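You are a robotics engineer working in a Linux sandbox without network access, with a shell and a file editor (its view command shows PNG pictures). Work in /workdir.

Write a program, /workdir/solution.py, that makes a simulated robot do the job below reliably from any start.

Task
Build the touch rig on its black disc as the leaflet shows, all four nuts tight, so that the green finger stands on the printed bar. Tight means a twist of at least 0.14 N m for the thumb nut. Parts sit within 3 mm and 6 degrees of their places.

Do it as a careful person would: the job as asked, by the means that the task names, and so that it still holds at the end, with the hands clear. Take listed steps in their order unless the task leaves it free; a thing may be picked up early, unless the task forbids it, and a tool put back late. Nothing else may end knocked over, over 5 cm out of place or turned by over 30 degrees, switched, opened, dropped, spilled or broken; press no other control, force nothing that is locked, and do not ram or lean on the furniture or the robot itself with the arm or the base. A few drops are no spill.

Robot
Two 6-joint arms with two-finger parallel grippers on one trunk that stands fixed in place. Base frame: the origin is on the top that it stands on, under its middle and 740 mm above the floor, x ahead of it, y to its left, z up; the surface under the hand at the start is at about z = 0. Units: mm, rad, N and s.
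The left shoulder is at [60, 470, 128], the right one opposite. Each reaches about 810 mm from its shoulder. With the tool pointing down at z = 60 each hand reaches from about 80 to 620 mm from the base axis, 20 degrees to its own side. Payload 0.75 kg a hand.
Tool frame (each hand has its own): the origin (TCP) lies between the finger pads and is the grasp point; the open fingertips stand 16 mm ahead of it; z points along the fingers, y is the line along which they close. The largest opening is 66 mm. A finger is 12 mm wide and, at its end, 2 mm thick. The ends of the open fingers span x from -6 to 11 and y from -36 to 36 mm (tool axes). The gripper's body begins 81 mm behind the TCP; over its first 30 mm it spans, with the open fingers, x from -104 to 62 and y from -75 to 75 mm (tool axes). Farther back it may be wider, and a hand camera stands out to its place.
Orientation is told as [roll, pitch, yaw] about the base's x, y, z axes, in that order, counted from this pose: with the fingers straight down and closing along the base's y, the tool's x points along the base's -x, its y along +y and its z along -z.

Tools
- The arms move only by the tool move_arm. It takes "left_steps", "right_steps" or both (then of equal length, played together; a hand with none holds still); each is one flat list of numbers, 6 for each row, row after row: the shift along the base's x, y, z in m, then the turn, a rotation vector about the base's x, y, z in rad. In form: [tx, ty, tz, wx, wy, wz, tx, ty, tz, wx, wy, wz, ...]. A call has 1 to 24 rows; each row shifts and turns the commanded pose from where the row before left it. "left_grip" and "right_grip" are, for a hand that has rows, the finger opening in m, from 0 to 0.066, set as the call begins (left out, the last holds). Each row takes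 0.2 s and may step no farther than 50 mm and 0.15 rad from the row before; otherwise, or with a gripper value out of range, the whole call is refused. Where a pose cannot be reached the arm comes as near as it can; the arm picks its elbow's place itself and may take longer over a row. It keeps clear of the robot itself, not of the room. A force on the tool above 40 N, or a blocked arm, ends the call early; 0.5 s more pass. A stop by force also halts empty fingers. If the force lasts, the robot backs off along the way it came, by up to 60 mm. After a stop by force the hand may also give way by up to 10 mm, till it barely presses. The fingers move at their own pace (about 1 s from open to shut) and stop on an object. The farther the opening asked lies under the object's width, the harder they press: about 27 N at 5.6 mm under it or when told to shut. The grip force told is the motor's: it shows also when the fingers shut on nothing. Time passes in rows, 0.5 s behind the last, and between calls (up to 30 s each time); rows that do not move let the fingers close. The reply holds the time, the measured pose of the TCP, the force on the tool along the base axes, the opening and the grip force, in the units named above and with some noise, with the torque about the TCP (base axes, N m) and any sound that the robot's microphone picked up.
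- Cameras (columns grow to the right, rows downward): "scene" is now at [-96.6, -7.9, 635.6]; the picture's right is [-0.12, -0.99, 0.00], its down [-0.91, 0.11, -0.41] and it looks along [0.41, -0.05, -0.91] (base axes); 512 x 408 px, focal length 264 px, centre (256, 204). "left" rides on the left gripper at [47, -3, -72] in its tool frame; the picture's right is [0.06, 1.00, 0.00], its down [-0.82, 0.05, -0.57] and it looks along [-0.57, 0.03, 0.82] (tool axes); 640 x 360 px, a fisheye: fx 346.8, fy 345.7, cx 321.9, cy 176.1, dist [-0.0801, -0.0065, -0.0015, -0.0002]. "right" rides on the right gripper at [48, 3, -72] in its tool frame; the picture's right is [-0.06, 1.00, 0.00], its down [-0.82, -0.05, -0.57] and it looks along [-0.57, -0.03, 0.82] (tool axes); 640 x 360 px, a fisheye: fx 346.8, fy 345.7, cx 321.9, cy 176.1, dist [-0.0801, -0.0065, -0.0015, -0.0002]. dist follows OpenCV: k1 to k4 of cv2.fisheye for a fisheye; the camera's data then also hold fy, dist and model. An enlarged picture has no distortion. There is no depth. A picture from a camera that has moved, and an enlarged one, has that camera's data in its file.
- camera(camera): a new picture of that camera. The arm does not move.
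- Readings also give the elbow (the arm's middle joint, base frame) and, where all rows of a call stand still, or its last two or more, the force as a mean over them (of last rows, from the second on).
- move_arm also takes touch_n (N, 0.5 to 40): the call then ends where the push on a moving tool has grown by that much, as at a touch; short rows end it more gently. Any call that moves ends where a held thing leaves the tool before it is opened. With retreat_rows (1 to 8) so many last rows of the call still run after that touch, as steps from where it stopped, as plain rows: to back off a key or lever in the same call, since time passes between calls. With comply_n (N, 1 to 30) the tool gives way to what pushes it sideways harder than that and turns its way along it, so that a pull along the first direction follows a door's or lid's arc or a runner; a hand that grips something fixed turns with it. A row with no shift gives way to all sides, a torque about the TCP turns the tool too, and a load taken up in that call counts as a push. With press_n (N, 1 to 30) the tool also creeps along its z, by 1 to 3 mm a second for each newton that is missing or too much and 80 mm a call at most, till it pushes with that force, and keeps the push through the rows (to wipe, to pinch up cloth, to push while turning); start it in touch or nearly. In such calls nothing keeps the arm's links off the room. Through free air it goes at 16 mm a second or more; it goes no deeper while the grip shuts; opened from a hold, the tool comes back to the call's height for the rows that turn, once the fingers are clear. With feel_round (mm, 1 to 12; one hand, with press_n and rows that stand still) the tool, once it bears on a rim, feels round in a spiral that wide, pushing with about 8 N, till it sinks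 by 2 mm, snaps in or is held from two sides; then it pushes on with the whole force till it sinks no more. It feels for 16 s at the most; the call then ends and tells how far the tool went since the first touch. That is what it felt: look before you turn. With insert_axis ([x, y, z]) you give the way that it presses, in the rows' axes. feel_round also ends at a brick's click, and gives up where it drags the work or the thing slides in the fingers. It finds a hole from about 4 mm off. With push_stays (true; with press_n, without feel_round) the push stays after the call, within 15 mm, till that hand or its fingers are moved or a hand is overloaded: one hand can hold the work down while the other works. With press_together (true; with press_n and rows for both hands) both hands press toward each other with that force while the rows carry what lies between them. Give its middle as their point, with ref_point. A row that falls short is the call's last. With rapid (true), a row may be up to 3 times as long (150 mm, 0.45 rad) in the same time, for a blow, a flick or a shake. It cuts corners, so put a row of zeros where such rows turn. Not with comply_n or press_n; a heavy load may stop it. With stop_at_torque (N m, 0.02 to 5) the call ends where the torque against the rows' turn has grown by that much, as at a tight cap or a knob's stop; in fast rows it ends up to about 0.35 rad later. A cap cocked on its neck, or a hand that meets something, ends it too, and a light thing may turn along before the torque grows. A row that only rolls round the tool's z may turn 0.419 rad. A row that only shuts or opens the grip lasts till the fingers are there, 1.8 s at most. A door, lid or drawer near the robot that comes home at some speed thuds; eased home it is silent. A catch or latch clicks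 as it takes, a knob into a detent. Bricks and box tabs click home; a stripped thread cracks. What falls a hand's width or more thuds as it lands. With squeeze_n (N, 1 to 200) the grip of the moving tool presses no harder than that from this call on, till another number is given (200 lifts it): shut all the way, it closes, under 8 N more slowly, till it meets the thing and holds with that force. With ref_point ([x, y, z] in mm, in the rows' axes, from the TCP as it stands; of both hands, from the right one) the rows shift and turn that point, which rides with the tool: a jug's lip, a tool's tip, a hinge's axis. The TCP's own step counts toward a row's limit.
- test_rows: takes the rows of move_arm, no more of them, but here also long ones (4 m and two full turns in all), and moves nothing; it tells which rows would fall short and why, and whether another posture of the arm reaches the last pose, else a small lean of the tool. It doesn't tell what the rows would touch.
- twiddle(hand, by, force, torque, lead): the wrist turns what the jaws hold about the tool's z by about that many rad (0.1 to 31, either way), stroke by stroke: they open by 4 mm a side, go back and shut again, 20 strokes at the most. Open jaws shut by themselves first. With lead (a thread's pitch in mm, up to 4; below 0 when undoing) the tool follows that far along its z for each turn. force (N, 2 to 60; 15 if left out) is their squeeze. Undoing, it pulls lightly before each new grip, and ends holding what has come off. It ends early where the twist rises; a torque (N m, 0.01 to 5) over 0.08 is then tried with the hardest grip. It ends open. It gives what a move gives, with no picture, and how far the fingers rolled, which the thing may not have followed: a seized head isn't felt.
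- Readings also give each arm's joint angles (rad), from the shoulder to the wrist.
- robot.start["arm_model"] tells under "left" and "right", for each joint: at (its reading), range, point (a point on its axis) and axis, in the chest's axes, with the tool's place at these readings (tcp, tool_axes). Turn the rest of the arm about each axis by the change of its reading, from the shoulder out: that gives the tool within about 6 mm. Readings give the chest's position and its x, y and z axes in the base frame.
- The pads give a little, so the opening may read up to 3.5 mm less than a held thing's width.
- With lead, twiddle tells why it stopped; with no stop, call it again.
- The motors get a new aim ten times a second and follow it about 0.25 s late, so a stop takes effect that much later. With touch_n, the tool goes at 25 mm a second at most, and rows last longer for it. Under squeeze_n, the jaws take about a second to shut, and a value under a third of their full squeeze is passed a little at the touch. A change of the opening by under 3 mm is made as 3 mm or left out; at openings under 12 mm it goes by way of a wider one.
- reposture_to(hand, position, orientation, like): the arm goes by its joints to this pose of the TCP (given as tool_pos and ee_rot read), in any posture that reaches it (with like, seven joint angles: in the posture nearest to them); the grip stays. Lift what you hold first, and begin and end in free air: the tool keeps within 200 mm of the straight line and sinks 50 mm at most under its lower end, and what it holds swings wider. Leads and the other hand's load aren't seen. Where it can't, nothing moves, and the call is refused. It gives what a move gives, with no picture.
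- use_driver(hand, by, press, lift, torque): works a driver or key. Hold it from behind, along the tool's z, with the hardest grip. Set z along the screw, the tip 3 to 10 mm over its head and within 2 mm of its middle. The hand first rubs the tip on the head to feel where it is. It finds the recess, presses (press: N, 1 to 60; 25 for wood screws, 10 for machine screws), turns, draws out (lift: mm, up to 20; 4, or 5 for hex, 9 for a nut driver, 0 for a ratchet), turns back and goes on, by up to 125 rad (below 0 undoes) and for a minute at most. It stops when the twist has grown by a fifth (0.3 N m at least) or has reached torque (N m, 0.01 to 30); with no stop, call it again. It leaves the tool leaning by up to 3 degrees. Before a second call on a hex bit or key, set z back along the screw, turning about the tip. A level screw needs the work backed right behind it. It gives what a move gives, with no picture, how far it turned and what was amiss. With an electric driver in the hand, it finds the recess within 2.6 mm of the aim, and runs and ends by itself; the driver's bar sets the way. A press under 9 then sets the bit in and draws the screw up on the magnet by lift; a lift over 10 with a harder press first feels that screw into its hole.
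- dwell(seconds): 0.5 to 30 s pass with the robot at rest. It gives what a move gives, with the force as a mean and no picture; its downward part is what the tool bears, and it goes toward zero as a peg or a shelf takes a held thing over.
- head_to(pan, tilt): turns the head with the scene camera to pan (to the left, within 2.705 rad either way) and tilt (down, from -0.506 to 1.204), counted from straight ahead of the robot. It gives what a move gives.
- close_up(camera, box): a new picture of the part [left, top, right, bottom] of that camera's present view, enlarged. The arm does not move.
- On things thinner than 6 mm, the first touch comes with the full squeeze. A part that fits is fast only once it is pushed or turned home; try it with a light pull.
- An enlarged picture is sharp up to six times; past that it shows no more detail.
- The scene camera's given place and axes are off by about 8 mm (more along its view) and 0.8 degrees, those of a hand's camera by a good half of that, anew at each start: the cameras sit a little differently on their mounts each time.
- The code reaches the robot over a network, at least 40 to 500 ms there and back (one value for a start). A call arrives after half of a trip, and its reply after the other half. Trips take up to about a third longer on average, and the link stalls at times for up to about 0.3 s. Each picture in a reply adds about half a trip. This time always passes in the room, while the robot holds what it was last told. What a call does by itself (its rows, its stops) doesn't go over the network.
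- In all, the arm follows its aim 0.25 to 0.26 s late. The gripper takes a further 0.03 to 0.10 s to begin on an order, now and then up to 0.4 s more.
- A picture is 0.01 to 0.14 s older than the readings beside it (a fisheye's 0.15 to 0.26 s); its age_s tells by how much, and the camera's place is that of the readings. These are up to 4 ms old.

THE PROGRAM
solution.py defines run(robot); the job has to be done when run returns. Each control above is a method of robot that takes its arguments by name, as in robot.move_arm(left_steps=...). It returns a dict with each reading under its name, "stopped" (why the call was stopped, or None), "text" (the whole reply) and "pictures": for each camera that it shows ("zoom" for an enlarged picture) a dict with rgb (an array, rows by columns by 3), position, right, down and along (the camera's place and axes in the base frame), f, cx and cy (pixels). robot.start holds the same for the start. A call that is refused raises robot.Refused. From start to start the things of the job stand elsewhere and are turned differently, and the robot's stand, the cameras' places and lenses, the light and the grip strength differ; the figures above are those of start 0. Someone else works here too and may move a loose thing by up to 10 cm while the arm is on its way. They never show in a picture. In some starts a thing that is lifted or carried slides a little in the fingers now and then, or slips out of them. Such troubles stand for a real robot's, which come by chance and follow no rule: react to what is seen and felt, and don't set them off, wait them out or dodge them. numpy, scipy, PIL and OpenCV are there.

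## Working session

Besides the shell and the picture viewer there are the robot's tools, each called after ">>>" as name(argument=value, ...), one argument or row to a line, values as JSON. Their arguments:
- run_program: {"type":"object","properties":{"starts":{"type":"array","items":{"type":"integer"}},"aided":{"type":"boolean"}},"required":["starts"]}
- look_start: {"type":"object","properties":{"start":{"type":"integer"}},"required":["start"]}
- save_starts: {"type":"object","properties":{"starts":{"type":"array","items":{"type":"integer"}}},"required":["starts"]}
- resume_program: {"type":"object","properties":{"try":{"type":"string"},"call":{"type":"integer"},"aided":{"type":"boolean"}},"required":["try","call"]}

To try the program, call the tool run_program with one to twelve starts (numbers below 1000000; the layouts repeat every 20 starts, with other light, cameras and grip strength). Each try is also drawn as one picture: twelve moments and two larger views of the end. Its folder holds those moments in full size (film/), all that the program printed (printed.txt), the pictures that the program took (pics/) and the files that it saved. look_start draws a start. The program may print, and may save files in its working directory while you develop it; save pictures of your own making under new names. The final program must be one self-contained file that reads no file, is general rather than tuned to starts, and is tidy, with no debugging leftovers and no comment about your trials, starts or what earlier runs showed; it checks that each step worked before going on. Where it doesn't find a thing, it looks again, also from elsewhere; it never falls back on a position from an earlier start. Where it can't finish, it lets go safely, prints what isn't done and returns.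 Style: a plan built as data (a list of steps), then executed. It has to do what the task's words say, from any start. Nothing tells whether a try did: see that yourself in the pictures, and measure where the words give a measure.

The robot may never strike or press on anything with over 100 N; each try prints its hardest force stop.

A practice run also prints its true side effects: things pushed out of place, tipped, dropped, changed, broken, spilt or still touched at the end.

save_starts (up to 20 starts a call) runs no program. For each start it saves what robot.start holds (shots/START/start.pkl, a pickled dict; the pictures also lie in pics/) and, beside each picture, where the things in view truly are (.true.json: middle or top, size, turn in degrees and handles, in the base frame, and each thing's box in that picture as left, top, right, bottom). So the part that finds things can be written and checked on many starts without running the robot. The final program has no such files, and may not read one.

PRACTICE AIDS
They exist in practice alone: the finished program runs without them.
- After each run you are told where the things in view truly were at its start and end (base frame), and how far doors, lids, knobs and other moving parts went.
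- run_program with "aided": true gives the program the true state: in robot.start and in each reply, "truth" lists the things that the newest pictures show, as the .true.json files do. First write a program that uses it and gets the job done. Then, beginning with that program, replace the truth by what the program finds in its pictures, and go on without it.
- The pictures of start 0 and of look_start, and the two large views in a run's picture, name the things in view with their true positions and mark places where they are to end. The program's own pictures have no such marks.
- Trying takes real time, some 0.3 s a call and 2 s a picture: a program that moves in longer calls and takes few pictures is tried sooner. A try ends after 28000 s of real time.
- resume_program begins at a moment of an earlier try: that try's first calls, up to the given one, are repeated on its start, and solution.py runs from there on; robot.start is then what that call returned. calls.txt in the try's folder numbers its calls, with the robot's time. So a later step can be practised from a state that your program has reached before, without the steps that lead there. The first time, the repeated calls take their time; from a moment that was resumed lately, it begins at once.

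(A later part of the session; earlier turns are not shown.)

```bash
cd /workdir && cat src/c_vision.py src/d_arm.py
```

```text
# ---------------------------------------------------------------- seeing

CORNERS = np.array([[1, 1, 0], [-1, 1, 0], [-1, -1, 0], [1, -1, 0]], float)
UP = np.array([0.0, 0.0, 1.0])


def line_points(a, b, step):
    length = norm(b - a)
    margin = min(0.3, 2.0 / length)
    share = np.linspace(margin, 1 - margin, max(1, int(length / step)))[:, None]
    return a + share * (b - a), np.tile((b - a) / length, (len(share), 1))


def circle_points(centre, radius, step):
    angle = np.linspace(0, 2 * np.pi, max(10, int(2 * np.pi * radius / step)), endpoint=False)
    cos, sin = np.cos(angle), np.sin(angle)
    return centre + radius * np.c_[cos, sin, 0 * cos], np.c_[-sin, cos, 0 * cos]


def edge_points(piece, eye, step):
    """Points on the edges of one piece of a model, and the edges' directions there."""
    kind, x, y, foot, top, half_x, half_y = piece
    step = step * max(1.0, np.sqrt(max(half_x, half_y) / 10))
    middle = np.array([x, y, 0.0])
    levels = (top, foot) if kind in SOLID else (top,)
    if kind in ('rod', 'ring'):
        edges = [circle_points(middle + z * UP, half_x, step) for z in levels]
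        away = np.hypot(*(eye - middle)[:2])
        sides = []
        if away > half_x:
            bearing = np.arctan2(eye[1] - y, eye[0] - x) + np.arccos(half_x / away) * np.array([1, -1])
            sides = middle + half_x * np.c_[np.cos(bearing), np.sin(bearing), [0, 0]]
    else:
        sides = middle + CORNERS * [half_x, half_y, 0]
        edges = [line_points(sides[i - 1] + z * UP, sides[i] + z * UP, step)
                 for z in levels for i in range(4)]
    if kind in SOLID:
        edges += [line_points(side + foot * UP, side + top * UP, step) for side in sides]
    return np.vstack([e[0] for e in edges]), np.vstack([e[1] for e in edges])


def hidden_by(model, points, eye, margin):
    """Which points the model's solids, grown by the margin, hide from the eye."""
    hidden = np.zeros(len(points), bool)
    ray = eye - points + 1e-9
    for kind, x, y, foot, top, half_x, half_y in model:
        if kind not in SOLID:
            continue
        start = points - [x, y, (foot + top) / 2]
        half = np.array([half_x, half_y, (top - foot) / 2]) + margin
        a, b = (-half - start) / ray, (half - start) / ray
        enter, leave = np.minimum(a, b).max(1), np.maximum(a, b).min(1)
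        if kind == 'rod':
            speed = (ray[:, :2] ** 2).sum(1)
            nearest = -(start[:, :2] * ray[:, :2]).sum(1) / speed
            chord = nearest ** 2 - ((start[:, :2] ** 2).sum(1) - half[0] ** 2) / speed
            chord = np.sqrt(np.maximum(chord, 0))
            enter, leave = np.maximum(enter, nearest - chord), np.minimum(leave, nearest + chord)
        hidden |= np.maximum(enter, 0) < np.minimum(leave, 1)
    return hidden


class View:
    """One undistorted picture, with the pose of its camera."""

    def __init__(self, picture):
        self.rgb = picture['rgb']
        self.f, self.centre = picture['f'], np.array([picture['cx'], picture['cy']])
        self.pose = frame(np.array([picture[k] for k in ('right', 'down', 'along')]).T,
                          picture['position'])
        self.size = np.array(self.rgb.shape[1::-1])
        self.blocked = np.zeros(self.rgb.shape[:2], np.uint8)
        self.mount, self.opening = np.eye(4), 0.0
        smooth = cv2.GaussianBlur(self.rgb.astype(np.float32), (0, 0), 0.9)
        level = np.sqrt(cv2.GaussianBlur(smooth.mean(2), (0, 0), 6) + 10)[..., None]
        self.grey = smooth.mean(2)
        self.slope = [cv2.Sobel(smooth, -1, *order) / (8 * level) for order in ((1, 0), (0, 1))]
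        self.grain = max(0.025, float(np.median(np.linalg.norm(self.slope[0][::3, ::3], axis=2))))
        self.maps = {}

    def project(self, points):
        local = moved(inv(self.pose), points)
        return local[..., :2] / np.maximum(local[..., 2:], 1) * self.f + self.centre

    def on_level(self, pixels, z):
        ray = np.c_[(np.atleast_2d(pixels) - self.centre) / self.f, np.ones(np.size(pixels) // 2)]
        ray = ray @ self.pose[:3, :3].T
        return self.pose[:3, 3] + ray * ((z - self.pose[2, 3]) / ray[:, 2:])

    def shows(self, points, border=3):
        pixel = self.project(points)
        inside = ((pixel >= border) & (pixel < self.size - border)).all(-1)
        column, row = np.clip(pixel, 0, self.size - 1).astype(int).T
        between_fingers = np.abs(moved(self.mount @ inv(self.pose), points)[:, 1]) < self.opening / 2 + 1
        return inside & (between_fingers | (self.blocked[row, column] == 0))

    def sample(self, image, pixel):
        pixel = pixel.astype(np.float32)
        return cv2.remap(image, pixel[..., 0], pixel[..., 1], cv2.INTER_LINEAR)

    def normals(self, points, directions):
        along = self.project(points + 0.1 * directions) - self.project(points)
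        return along[:, ::-1] * [-1, 1] / (np.linalg.norm(along, axis=1, keepdims=True) + 1e-9)

    def outline(self, bodies, others=(), pixels=7, border=3):
        """The visible edge points of bodies, each a (model, pose), with others in the way."""
        eye = self.pose[:3, 3]
        points, directions = [np.zeros((0, 3))], [np.zeros((0, 3))]
        for model, pose in bodies:
            local_eye = moved(inv(pose), eye)
            for piece in model:
                distance = norm(local_eye - [piece[1], piece[2], piece[4]])
                p, d = edge_points(piece, local_eye, pixels * distance / self.f)
                points.append(moved(pose, p))
                directions.append(d @ pose[:3, :3].T)
        points, directions = np.vstack(points), np.vstack(directions)
        sight = (points - eye) / np.linalg.norm(points - eye, axis=1, keepdims=True)
        keep = self.shows(points, border) & (np.abs((sight * directions).sum(1)) < 0.985)
        points, directions = points[keep], directions[keep]
        for group, margin in ((bodies, -0.05), (others, 1.0)):
            for model, pose in group:
                back = inv(pose)
                keep = ~hidden_by(model, moved(back, points), moved(back, eye), margin)
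                points, directions = points[keep], directions[keep]
        return points, directions

    def edge_maps(self, reach):
        """For eight directions, how surely an edge of that direction lies near each pixel."""
        reach = max(1, int(round(reach)))
        if reach not in self.maps:
            gx, gy = self.slope
            xx, xy, yy = ((a * b).sum(2) for a, b in ((gx, gx), (gx, gy), (gy, gy)))
            power = np.hypot(xx - yy, 2 * xy) + 1e-9
            sure = power / (power + (10 * self.grain) ** 2)
            spot = cv2.getStructuringElement(cv2.MORPH_ELLIPSE, (2 * (reach // 2) + 1,) * 2)
            maps = []
            for angle in np.arange(8) * np.pi / 4:
                agree = np.maximum(((xx - yy) * np.cos(angle) + 2 * xy * np.sin(angle)) / power, 0)
                found = (sure * agree ** 2).astype(np.float32)
                maps.append(cv2.GaussianBlur(cv2.dilate(found, spot), (0, 0), 0.4 * reach + 0.3))
            self.maps[reach] = np.pad(np.array(maps), ((0, 0), (1, 1), (1, 1)))
        return self.maps[reach]

    def search(self, outline, pivot, shifts, yaws=(0.0,), slack=1.5, count=1):
        """The motions, of those tried, that lay the outline best on the picture's edges."""
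        points, directions = outline
        if len(points) < 8:
            return [np.eye(4)]
        maps = self.edge_maps(slack * self.f / norm(points.mean(0) - self.pose[:3, 3]))
        local_shifts = (shifts @ self.pose[:3, :3]).astype(np.float32)
        scores = np.zeros((len(yaws), len(shifts)), np.float32)
        for row, yaw in zip(scores, yaws):
            spin = about(pivot, np.r_[0, 0, 0, 0, 0, yaw])
            spun = moved(spin, points)
            normal = self.normals(spun, directions @ spin[:3, :3].T)
            layers = np.round(np.arctan2(normal[:, 1], normal[:, 0]) * 8 / np.pi).astype(int) % 8
            for point, layer in zip(moved(inv(self.pose), spun).astype(np.float32), layers):
                local = point + local_shifts
                pixel = local[:, :2] * (self.f / np.maximum(local[:, 2:], 1)) + (self.centre + 1.5)
                column, line = np.clip(pixel, 0, self.size + 1).astype(int).T
                row += maps[layer, line, column]
        motions = []
        for _ in range(count):
            i, j = np.unravel_index(scores.argmax(), scores.shape)
            motions.append(about(pivot, np.r_[shifts[j], 0, 0, yaws[i]]))
            scores[:, np.linalg.norm((shifts - shifts[j])[:, :2], axis=1) < 4 * slack] = -1
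        return motions

    def edges_near(self, pixel, normal, reach):
        """Offsets along each normal of the five strongest edges, and how sure each is."""
        offsets = np.arange(-reach - 1, reach + 2)
        along = normal[:, ::-1] * [1, -1]
        across = 0
        for side in (-2, 0, 2):
            grid = (pixel + side * along)[:, None] + offsets[None, :, None] * normal[:, None]
            across = across + sum(self.sample(self.slope[k], grid) * normal[:, k, None, None]
                                  for k in (0, 1)) / 3
        power = np.linalg.norm(across, axis=2) / self.grain
        before, here, after = power[:, :-2], power[:, 1:-1], power[:, 2:]
        peaks = np.where((here > before) & (here >= after) & (here > 2.5), here, 0)
        place = offsets[1:-1] + 0.5 * (before - after) / np.minimum(before - 2 * here + after, -1e-6)
        best = np.argsort(-peaks, axis=1)[:, :5]
        peaks = np.take_along_axis(peaks, best, 1)
        return np.where(peaks > 0, np.take_along_axis(place, best, 1), 1e3), peaks / (peaks + 8)

    def rates(self, points, pivot):
        """How the pixels of points change with a shift and a turn about the pivot."""
        here = self.project(points)
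        moves = [np.broadcast_to(axis, points.shape) for axis in np.eye(3)]
        moves += [np.cross(axis, points - pivot) for axis in np.eye(3)]
        return np.stack([(self.project(points + 1e-4 * m) - here) / 1e-4 for m in moves], -1)

    def support(self, outline, within=1.5):
        """The share of an outline that lies on edges of the picture."""
        points, directions = outline
        if len(points) < 6:
            return 0.0
        place, sure = self.edges_near(self.project(points), self.normals(points, directions), 4)
        return float(np.minimum(1, 2.5 * (sure * (np.abs(place) < within)).max(1)).mean())

    def fit(self, outline, pivot, spread, reach=8, start=np.zeros(6), marks=None):
        """The motion that lays an outline on the nearest edges, and its covariance.

        The outline has already been moved by start from where it was expected with the
        given spread. Marks are points with their known pixels.
        """
        points, directions = outline
        prior = np.diag(1 / np.asarray(spread, float) ** 2)
        if len(points) < 6:
            return np.eye(4), np.linalg.inv(prior)
        pixel, normal = self.project(points), self.normals(points, directions)
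        place, sure = self.edges_near(pixel, normal, reach)
        change = np.zeros(6)
        for scale in np.r_[np.geomspace(reach / 2, 0.6, 8), 0.6, 0.6]:
            motion = about(pivot, change)
            now = moved(motion, points)
            miss = place - ((self.project(now) - pixel) * normal).sum(1)[:, None]
            liking = sure ** 2 / (1 + (miss / (1.5 * scale)) ** 2) ** 2
            pick = np.arange(len(now)), liking.argmax(1)
            rate = np.einsum('nk,nkj->nj', normal, self.rates(now, pivot + change[:3]))
            miss, weight = miss[pick], liking[pick] / (2 * scale) ** 2
            if marks is not None and len(marks[0]):
                now = moved(motion, marks[0])
                off = marks[1] - self.project(now)
                trust = 4 / scale ** 2 / (1 + (off ** 2).sum(1) / (1.5 * scale) ** 2) ** 2
                rate = np.vstack([rate, self.rates(now, pivot + change[:3]).reshape(-1, 6)])
                miss, weight = np.r_[miss, off.ravel()], np.r_[weight, trust.repeat(2)]
            stiffness = (rate.T * weight) @ rate + prior
            change += np.linalg.solve(stiffness, rate.T @ (weight * miss) - prior @ (start + change))
        return about(pivot, change), np.linalg.inv(stiffness)

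    def ring_marks(self, disc, others, reach):
        """The disc's printed rings that are seen within reach of where they are expected."""
        rings = moved(disc, RINGS)
        keep = self.shows(rings, 8)
        for model, pose in others:
            back = inv(pose)
            keep &= ~hidden_by(model, moved(back, rings + 3 * UP), moved(back, self.pose[:3, 3]), 2.5)
        cell, half = 0.25, 11
        radius = np.hypot(*np.mgrid[-half:half + 1, -half:half + 1]) * cell
        pattern = (1.5 * np.exp(-((radius - 1.8) / 0.35) ** 2) - (radius < 1.45)).astype(np.float32)
        span = int(reach / cell) + half + 1
        grid = np.mgrid[-span:span + 1, -span:span + 1].transpose(1, 2, 0) * cell @ disc[:3, :2].T
        points, pixels = [], []
        for ring in rings[keep]:
            match = cv2.matchTemplate(self.sample(self.grey, self.project(ring + grid)), pattern,
                                      cv2.TM_CCOEFF_NORMED)
            i, j = np.unravel_index(match.argmax(), match.shape)
            if match[i, j] > 0.6 and 0 < min(i, j) and max(i, j) < len(match) - 1:
                fine = [0.5 * (a - c) / (a - 2 * b + c)
                        for a, b, c in (match[i - 1:i + 2, j], match[i, j - 1:j + 2])]
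                points.append(ring)
                pixels.append(self.project(ring + disc[:3, :2] @ (np.add((i, j), fine) + half - span) * cell))
        return np.reshape(points, (-1, 3)), np.reshape(pixels, (-1, 2))


def lattice(step, *reaches):
    """All shifts within the reaches along x, y and z."""
    steps = np.broadcast_to(step, 3)
    return np.array(list(itertools.product(
        *(np.arange(-int(r / s), int(r / s) + 1) * s for r, s in zip(reaches, steps)))), float)


# ---------------------------------------------------------------- the arms

DOWN = np.diag([-1.0, 1.0, -1.0, 1.0])
JOINTS = [0, 1, 3, 4, 5, 6]
PLAY = np.array([2, 16, 7, 2, 2.5, 1.5]) * 1e-3
TIPS = 16.0
FINGER_EDGE = np.array([(-20, 4.8, -31), (-2, 0, 16), (8, 0, 16), (8, 1.6, 16), (10, 6, 6), (15, 18, -21)])
FINGER_HULL = np.vstack([FINGER_EDGE, [(22, 40, -55), (-30, 7, -55), (0, 60, -55)]])


class Trouble(Exception):
    """Something did not go as planned."""


class Arm:
    """One arm. Its tool pose is the read one, corrected by what its camera has seen."""

    def __init__(self, robot, side):
        self.robot, self.side = robot, side
        model = robot.start['arm_model'][side]
        chest = frame(np.array(robot.start['chest axes']).T, robot.start['chest position'])
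        self.zero = np.array(model['at'])[JOINTS]
        self.points = moved(chest, model['point'])[JOINTS]
        self.axes = np.array([chest[:3, :3] @ a / norm(a) for a in np.array(model['axis'])[JOINTS]])
        self.zero_tool = chest @ frame(np.array(model['tool_axes']).T, model['tcp'])
        self.handed = np.sign(self.axes[5] @ self.zero_tool[:3, 2])
        self.offsets = np.zeros(6)
        self.held = None
        self.read(robot.start)
        self.aim = self.joints
        self.spindle = self.tool[:3, 2]
        self.mount = inv(self.tool) @ View(robot.start['pictures'][side]).pose
        self.seen_from = self.tool

    def forward(self, joints):
        """The tool's pose at these joint angles, and how it changes with each."""
        motion, axes, points = np.eye(4), [], []
        for axis, point, angle in zip(self.axes, self.points, joints - self.zero):
            axes.append(motion[:3, :3] @ axis)
            points.append(moved(motion, point))
            motion = motion @ about(point, np.r_[0, 0, 0, axis * angle])
        pose = motion @ self.zero_tool
        return pose, np.hstack([np.cross(axes, pose[:3, 3] - points), axes]).T

    def backward(self, pose, joints):
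        """The read joint angles, near the given ones, that bring the tool to a pose."""
        for _ in range(20):
            here, rates = self.forward(joints + self.offsets)
            change = np.linalg.lstsq(rates, gap(pose, here), rcond=None)[0]
            joints = joints + change / max(1, np.abs(change).max() / 0.3)
            if np.abs(change).max() < 1e-4:
                break
        return joints

    @property
    def tool(self):
        return self.forward(self.joints + self.offsets)[0]

    @property
    def wound(self):
        """How far the last joint is turned clockwise, as seen from above."""
        return self.handed * self.joints[5]

    def read(self, reply):
        """Takes over a reply; the tool's reading sharpens the rounded joint angles."""
        joints = np.array(reply[f'{self.side}_joint angles'])[JOINTS]
        told = frame(Rotation.from_euler('xyz', reply[f'{self.side}_ee_rot']).as_matrix(),
                     reply[f'{self.side}_tool_pos']) @ DOWN
        pose, rates = self.forward(joints)
        weight = np.repeat([0.006, 0.5], 3)
        self.joints = joints + np.linalg.lstsq(np.vstack([rates * weight[:, None], np.eye(6)]),
                                               np.r_[gap(told, pose) * weight, np.zeros(6)], rcond=None)[0]
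        self.opening = reply[f'{self.side}_gripper_width']
        self.force = np.array(reply[f'{self.side}_force'])
        self.twist = reply[f'{self.side}_ft_torque'][2]
        return reply

    def rows_through(self, poses, pace):
        """Rows along straight lines through the poses, with the joints' play taken up."""
        here, joints, play = self.tool, self.joints, self.aim - self.joints
        command, rows = self.forward(self.aim)[0], []
        for pose in poses:
            way = gap(pose, here)
            length = norm(way[:3])
            count = int(max(length / pace, np.sqrt(0.8 * length), norm(way[3:]) / 0.07)) + 1
            if length > 2.5:
                play = np.clip(play, -PLAY, PLAY)
            for share in np.sin(np.arange(1, count + 1) / count * np.pi / 2) ** 2:
                after = self.backward(about(here[:3, 3], share * way) @ here, joints)
                taken = np.minimum(np.abs(after - joints) / 0.003, 1)
                play = play + (np.sign(after - joints) * PLAY - play) * taken
                joints, before, command = after, command, self.forward(after + play)[0]
                rows.append(gap(command, before) / np.repeat([1000, 1], 3))
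            here = pose
        return rows, joints, play

    def play_rows(self, rows, opening=None, **options):
        options[f'{self.side}_steps'] = np.ravel(rows).astype(float).tolist()
        if opening is not None:
            options[f'{self.side}_grip'] = min(opening, 66) / 1000
        reply = self.read(self.robot.move_arm(**options))
        for row in np.reshape(rows, (-1, 6)):
            self.spindle = turn(row[3:]) @ self.spindle
        if reply['stopped']:
            self.aim, self.spindle = self.joints, self.forward(self.joints)[0][:3, 2]
        return reply

    def move(self, *poses, pace=22, opening=None, pressing=False):
        before = self.joints
        rows, joints, play = self.rows_through(poses, pace)
        for first in range(0, len(rows), 24):
            reply = self.play_rows(rows[first:first + 24], opening)
            if reply['stopped'] or any('out of reach' in key for key in reply):
                self.aim = self.joints
                raise Trouble(f"the {self.side} arm stopped: {reply['stopped'] or 'out of reach'}")
        lead = joints + play - self.joints
        if not pressing:
            lead = np.where(np.abs(self.joints - before) > 0.003, play, np.clip(lead, -PLAY - 0.008, PLAY + 0.008))
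        self.aim = self.joints + lead

    def reaches(self, *poses):
        joints, here, rows = self.joints, self.forward(self.aim)[0], []
        for pose in poses:
            joints = self.backward(pose, joints)
            here, before = self.forward(joints)[0], here
            rows.append(gap(here, before) / np.repeat([1000, 1], 3))
        reply = self.robot.test_rows(**{f'{self.side}_steps': np.ravel(rows).tolist()})
        return not any('fall short' in key for key in reply)

    def nudge(self, goal, point, gain=1.0, pressing=False):
        """A short move of a point of the tool, if possible without turning shoulder or elbow back."""
        tool, rates = self.forward(self.joints + self.offsets)
        rates[:3] += np.cross(rates[3:].T, tool[:3, :3] @ point).T
        way = gap(goal @ at(*point), tool @ at(*point)) * [gain, gain, 1, gain, gain, gain]
        lead = (self.aim - self.joints) / PLAY
        low, high = np.full(6, -1.0), np.full(6, 1.0)
        for joint in (1, 2):
            low[joint], high[joint] = -1e-6 - (lead[joint] < -0.5), 1e-6 + (lead[joint] > 0.5)
        weight = np.array([1, 1, 0.3, 25, 25, 25])
        change = lsq_linear(rates * weight[:, None], way * weight, (low, high), method='bvls').x
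        left = way - rates @ change
        if norm(left[3:]) > 0.8 * DEG or abs(left[2]) > 1.5:
            change = np.linalg.lstsq(rates, way, rcond=None)[0]
        self.move(self.forward(self.joints + self.offsets + change)[0], pace=6, pressing=pressing)

    def miss(self, goal, point):
        return moved(self.tool, point) - moved(goal, point)

    def sink(self, goal, point, across, above=1.2, askew=1.2 * DEG):
        """Brings a point of the tool down to where the goal puts it, and tells how far off it is."""
        for _ in range(6):
            miss, turned = self.miss(goal, point), gap(goal, self.tool)[3:]
            true = norm(miss[:2]) < across and norm(turned[:2]) < 1.2 * DEG and abs(turned[2]) < askew
            if miss[2] < (above if true else -1):
                break
            rest = min(miss[2], 0) if miss[2] < 5 else 0.2 * miss[2]
            self.nudge(raised(goal, rest), point, 0.7 if norm(miss[:2]) < 1.5 else 0.9)
            across *= 1.08
        return norm(self.miss(goal, point)[:2])

    def press(self, depth):
        """Commands the tool straight down, on top of the lead that it has."""
        step = np.r_[0, 0, -depth, 0, 0, 0]
        self.aim = self.aim + np.linalg.lstsq(self.forward(self.aim)[1], step, rcond=None)[0]
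        self.play_rows(step / 1000)

    def relax(self):
        """Takes the joints' lead back, so that the arm does not creep on."""
        way = gap(self.forward(self.joints)[0], self.forward(self.aim)[0])
        self.aim = self.joints
        self.play_rows(way / np.repeat([1000, 1], 3))

    def roll(self, angle, step=0.4, still=0, **options):
        """Turns the last joint alone, clockwise as seen from above."""
        count = int(abs(angle) / step) + 1
        self.aim = self.aim + self.handed * angle * np.eye(6)[5]
        return self.play_rows([np.r_[0, 0, 0, self.spindle * angle / count]] * count + [np.zeros(6)] * still, **options)

    def true_spindle(self, angle):
        """Rolls in free air and learns from the wrist's wobble how the commanded tool axis lies."""
        before = self.joints
        self.roll(angle)
        follows = np.linalg.pinv(self.forward(self.joints)[1])[:, 3:5]
        tilt = np.linalg.solve(follows[3:5], (self.joints - before)[3:5])
        swing = turn(self.spindle * angle)[:2, :2]
        error = swing @ np.linalg.solve(swing - np.eye(2), np.cross([*tilt, 0], self.spindle)[:2])
        self.spindle = self.spindle + [*error, 0]
        self.spindle /= norm(self.spindle)
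        self.aim = self.joints + np.clip(self.aim + follows @ tilt - self.joints, -PLAY, PLAY)
        note('spindle', error=error * 1000, dq=np.round((self.joints - before)[:5] * 1000))

    def grip(self, opening, squeeze=200):
        self.play_rows(np.zeros(6), opening, squeeze_n=squeeze)

    def finger_points(self, shape):
        return [(shape + [0, self.opening / 2, 0]) * [1, side, 1] for side in (1, -1)]

    def picture(self, box):
        """A picture of the hand's camera, with the fingers blocked out."""
        view = View(self.robot.close_up(camera=self.side, box=box)['pictures']['zoom'])
        view.pose = self.mount
        for points in self.finger_points(FINGER_HULL):
            cv2.fillConvexPoly(view.blocked, cv2.convexHull(view.project(points).astype(np.int32)), 1)
        view.blocked = cv2.dilate(view.blocked, np.ones((9, 9), np.uint8))
        view.pose, view.mount, view.opening = self.tool @ self.mount, self.mount, self.opening
        return view

    def find_fingers(self, box):
        """Learns how the camera sits on the hand from where it sees the fingers."""
        view = View(self.robot.close_up(camera=self.side, box=box)['pictures']['zoom'])
        view.pose = self.mount
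        edges = [line_points(a, b, 1.0) for points in self.finger_points(FINGER_EDGE)
                 for a, b in zip(points, points[1:])]
        outline = np.vstack([e[0] for e in edges]), np.vstack([e[1] for e in edges])
        shifts = lattice((1, 1, 1.5), 13, 13, 24) @ self.mount[:3, :3].T
        view.pose = inv(view.search(outline, TIPS * UP, shifts, slack=0.8)[0]) @ view.pose
        for reach in (10, 4):
            view.pose = inv(view.fit(outline, TIPS * UP, [5, 5, 5, 1e-3, 1e-3, 3e-3], reach)[0]) @ view.pose
        found = view.support(outline, 2.5) > 0.5
        if found:
            self.mount = view.pose
        note('fingers', view, outline, support=view.support(outline, 2.5), mount=view.pose[:3, 3])
        return found
```

```bash
cd /workdir && cat src/e_bench.py
```

```text
# ---------------------------------------------------------------- the bench

NEAR_BOX, WIDE_BOX = [150, 0, 490, 200], [110, 0, 530, 260]
REGIONS = {'disc': (200, 0, 140, 200), 'tray A': (180, 250, 150, 150), 'tray B': (90, -240, 150, 150)}
SLOTS = {'left': np.arange(0, 6), 'right': np.arange(6, 12),
         'disc': np.arange(12, 15), 'tray A': np.arange(15, 18), 'tray B': np.arange(18, 21)}
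LEVEL = 1e-4


class Part:
    """One part of the kit. Its pose counts from its owner: a station, or the hand that holds it."""

    def __init__(self, kind, owner, pose):
        self.kind, self.owner, self.pose = kind, owner, pose
        self.model = SHAPES[kind]
        self.height = max(piece[4] for piece in self.model)


class Bench:
    """What is known of the things on the table, and of how far the arms' readings are off."""

    def __init__(self, robot):
        self.robot = robot
        self.arms = {side: Arm(robot, side) for side in ('left', 'right')}
        self.parts = [Part(kind, tray, pose) for kind, (tray, poses) in HOMES.items() for pose in poses]
        self.stations, self.known = {}, set()
        self.doubt = np.diag(np.r_[[2.5 * DEG] * 12, [12, 12, 2 * DEG] * 3] ** 2)

    def part(self, kind, number=0):
        return [part for part in self.parts if part.kind == kind][number]

    def frame_of(self, owner):
        return self.arms[owner].tool if owner in self.arms else self.stations[owner]

    def pose_of(self, part):
        return self.frame_of(part.owner) @ part.pose

    def put(self, part, pose, owner=None):
        part.owner = owner or part.owner
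        part.pose = inv(self.frame_of(part.owner)) @ pose

    def bodies(self, owner, pose=None, but=None):
        pose = self.frame_of(owner) if pose is None else pose
        parts = [(part.model, pose @ part.pose) for part in self.parts if part.owner == owner and part is not but]
        return parts + ([(BASES[owner], pose)] if owner in BASES else [])

    def everything(self, but=None):
        return [body for owner in (*self.stations, *self.arms) for body in self.bodies(owner, but=but)]

    def survey(self, view, station):
        """Seeks a station in a picture of the scene camera."""
        def outline(pose, pixels=2, border=3):
            return view.outline(self.bodies(station, pose), pixels=pixels, border=border)

        x, y, *reaches = REGIONS[station]
        found = []
        for motion in view.search(outline(at(x, y), 4, -99), np.array([x, y, 0]), lattice(5, *reaches, 0),
                                  np.arange(-24, 25, 4) * DEG, slack=6, count=3):
            pose = motion @ at(x, y)
            yaws = np.arange(-6, 7, 1.5) * DEG * (4 if station == 'disc' else 1)
            pose = view.search(outline(pose), pose[:3, 3], lattice((2, 2, 6), 10, 10, 18), yaws, slack=3)[0] @ pose
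            pose = view.fit(outline(pose), pose[:3, 3], [8, 8, 8, 0.01, 0.01, 0.05], 3)[0] @ pose
            found.append((view.support(outline(pose), 1), pose))
        support, pose = max(found, key=lambda entry: entry[0])
        note('survey ' + station, view, outline(pose), support=support, at=pose[:3, 3], yaw=yaw_of(pose) / DEG)
        if support > 0.5:
            self.stations[station] = at(*pose[:2, 3], 0, yaw_of(pose))
            self.doubt[SLOTS[station], SLOTS[station]] += np.array([8, 8, 2 * DEG]) ** 2
        return support > 0.5

    def look(self, arm, station, box=NEAR_BOX, but=None):
        """Takes a picture and finds where the hand is in relation to a station."""
        view = arm.picture(box)
        expected, pivot = view.pose, arm.tool[:3, 3]
        bodies, held = self.bodies(station, but=but), self.bodies(arm.side)
        if but is not None:
            held = held + [(but.model, self.pose_of(but))]

        def refined(motion):
            for reach in (14, 5):
                view.pose = inv(motion) @ expected
                marks = view.ring_marks(self.stations[station], bodies + held, reach / 4) if station == 'disc' else None
                start = np.r_[moved(motion, pivot) - pivot, turn_vector(motion)]
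                change, doubt = view.fit(view.outline(bodies, held), pivot, spread, reach, start, marks)
                motion = motion @ change
            view.pose = inv(motion) @ expected
            return view.support(view.outline(bodies, held), 2), motion, doubt

        if station != 'disc' and len(view.outline(bodies, held)[0]) < 25:
            return view
        self.age(arm)
        rates = self.rates(arm, station)
        spread = 2 * np.sqrt(np.diag(rates @ self.doubt @ rates.T))
        searches = [(lattice((1, 1, 2), 5, 5, 4), [0], 1, 1), (lattice((2, 2, 5), 36, 36, 25), np.arange(-8, 9, 2) * DEG, 2.5, 4)]
        found = []
        for shifts, yaws, slack, count in searches[int(spread[0] > 12):]:
            view.pose = expected
            found += [refined(motion) for motion in
                      view.search(view.outline(bodies, held, pixels=14), pivot, shifts, yaws, slack, count)]
            support, motion, doubt = max(found, key=lambda entry: entry[0] + 0.1 * (entry is found[0]))
            if support > 0.65:
                break
            spread = np.maximum(spread, [20, 20, 0, 0, 0, 0.1])
        view.pose = inv(motion) @ expected
        note('look ' + station, view, view.outline(bodies, held), support=support, n=len(found),
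             d=pivot - moved(motion, pivot), r=-turn_vector(motion) / DEG, sd=np.sqrt(np.diag(doubt))[:3])
        if support < 0.5:
            raise Trouble(f'the {station} is not where it was')
        self.learn(arm, station, inv(motion) @ arm.tool, 4 * doubt)
        view.pose = arm.tool @ arm.mount
        return view

    def age(self, arm):
        """The farther a hand has gone since it last looked, the less its correction is trusted."""
        way = gap(arm.tool, arm.seen_from)
        shift, turned = norm(way[:3]), norm(way[3:])
        drift = np.repeat([0.5 + 0.005 * shift + turned, 0.003 + 3e-5 * shift + 0.008 * turned], 3)
        spread = np.linalg.pinv(arm.forward(arm.joints + arm.offsets)[1]) * drift
        self.doubt[np.ix_(SLOTS[arm.side], SLOTS[arm.side])] += spread @ spread.T
        self.doubt[SLOTS['disc'], SLOTS['disc']] += np.array([0.3, 0.3, 0.004]) ** 2

    def rates(self, arm, station):
        """How the tool's pose, as seen from a station, changes with all that is estimated."""
        rates = np.zeros((6, len(self.doubt)))
        tool, rates[:, SLOTS[arm.side]] = arm.forward(arm.joints + arm.offsets)
        swing = np.r_[np.cross(UP, tool[:3, 3] - self.stations[station][:3, 3]), UP]
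        rates[:, SLOTS[station]] = -np.c_[np.eye(6)[:, :2], swing]
        return rates

    def learn(self, arm, station, tool, doubt):
        """Shares a seen error out among the joints' offsets and the stations' poses (a Kalman step)."""
        seen = inv(self.stations[station]) @ tool
        applied = np.zeros(len(self.doubt))
        for _ in range(3):
            rates = self.rates(arm, station)
            gain = self.doubt @ rates.T @ np.linalg.inv(rates @ self.doubt @ rates.T + doubt)
            change = gain @ (gap(self.stations[station] @ seen, arm.tool) + rates @ applied) - applied
            applied += change
            for side, each in self.arms.items():
                each.offsets = each.offsets + change[SLOTS[side]]
            for name, pose in self.stations.items():
                x, y, yaw = change[SLOTS[name]]
                self.stations[name] = at(x, y) @ pose @ at(yaw=yaw)
        self.doubt -= gain @ rates @ self.doubt
        self.doubt = (self.doubt + self.doubt.T) / 2
        arm.seen_from = arm.tool

    def match(self, view, part, shifts, yaws, spread, axes=np.eye(4), pivot=None, slack=0.6):
        """The pose near its expected one at which a part fits a picture best, and how well it does.

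        Shifts and spread count along the given axes.
        """
        world, back = view.pose, inv(axes)
        view.pose, pose = back @ world, back @ self.pose_of(part)
        others = [(model, back @ place) for model, place in self.everything(but=part)]
        pivot = pose[:3, 3] if pivot is None else pivot

        def outline(motion):
            return view.outline([(part.model, motion @ pose)], others, pixels=4)

        motion = view.search(outline(np.eye(4)), pivot, shifts, yaws, slack)[0]
        for reach in (6, 3):
            start = np.r_[moved(motion, pivot) - pivot, turn_vector(motion)]
            motion = view.fit(outline(motion), moved(motion, pivot), spread, reach, start)[0] @ motion
        support = view.support(outline(motion), 2)
        note('match ' + part.kind, view, outline(motion), support=support, d=moved(motion, pivot) - pivot, r=turn_vector(motion) / DEG)
        view.pose = world
        return axes @ motion @ pose, support

    def find_standing(self, view, part, reach=3, rise=0):
        """Finds an upright part near where it is expected, and up to so much higher."""
        kind = KINDS[part.kind]
        yaws = np.arange(-6, 7) * DEG if kind.period else [0]
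        shifts = lattice((0.5, 0.5, 1), reach, reach, rise / 2) + int(rise / 2) * UP
        sideways = 0.4 if kind.wobble or rise else 3
        spread = [sideways, sideways, 0.05 + rise, kind.wobble + LEVEL, kind.wobble + LEVEL, 0.1 if kind.period else LEVEL]
        pose, support = self.match(view, part, shifts, yaws, spread)
        if support > 0.5:
            self.put(part, pose)
        return support > 0.5

    def find_held(self, view, arm, fresh=False):
        """Finds the part in the fingers, where it may have slid since the last look."""
        part, pivot = arm.held, (TIPS - 3) * UP
        spin = 0.02 if KINDS[part.kind].period else LEVEL
        pose, support = self.match(view, part, lattice(0.5, 2, 1.5, 0), [0], [1, 1, 0.3, 0.005, 0.02, spin], arm.tool, pivot)
        shift = norm(moved(inv(arm.tool) @ pose @ inv(part.pose), pivot) - pivot)
        if support < 0.6 or (shift > 0.5 and not fresh):
            slid = self.match(view, part, lattice(0.5, 4, 1, 6) + 3 * UP, [0], [1, 0.5, 4, 0.01, 0.1, spin], arm.tool, pivot)
            if slid[1] > support - 0.03:
                pose, support = slid
        if support > 0.5:
            self.put(part, pose)
        return support > 0.5
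```

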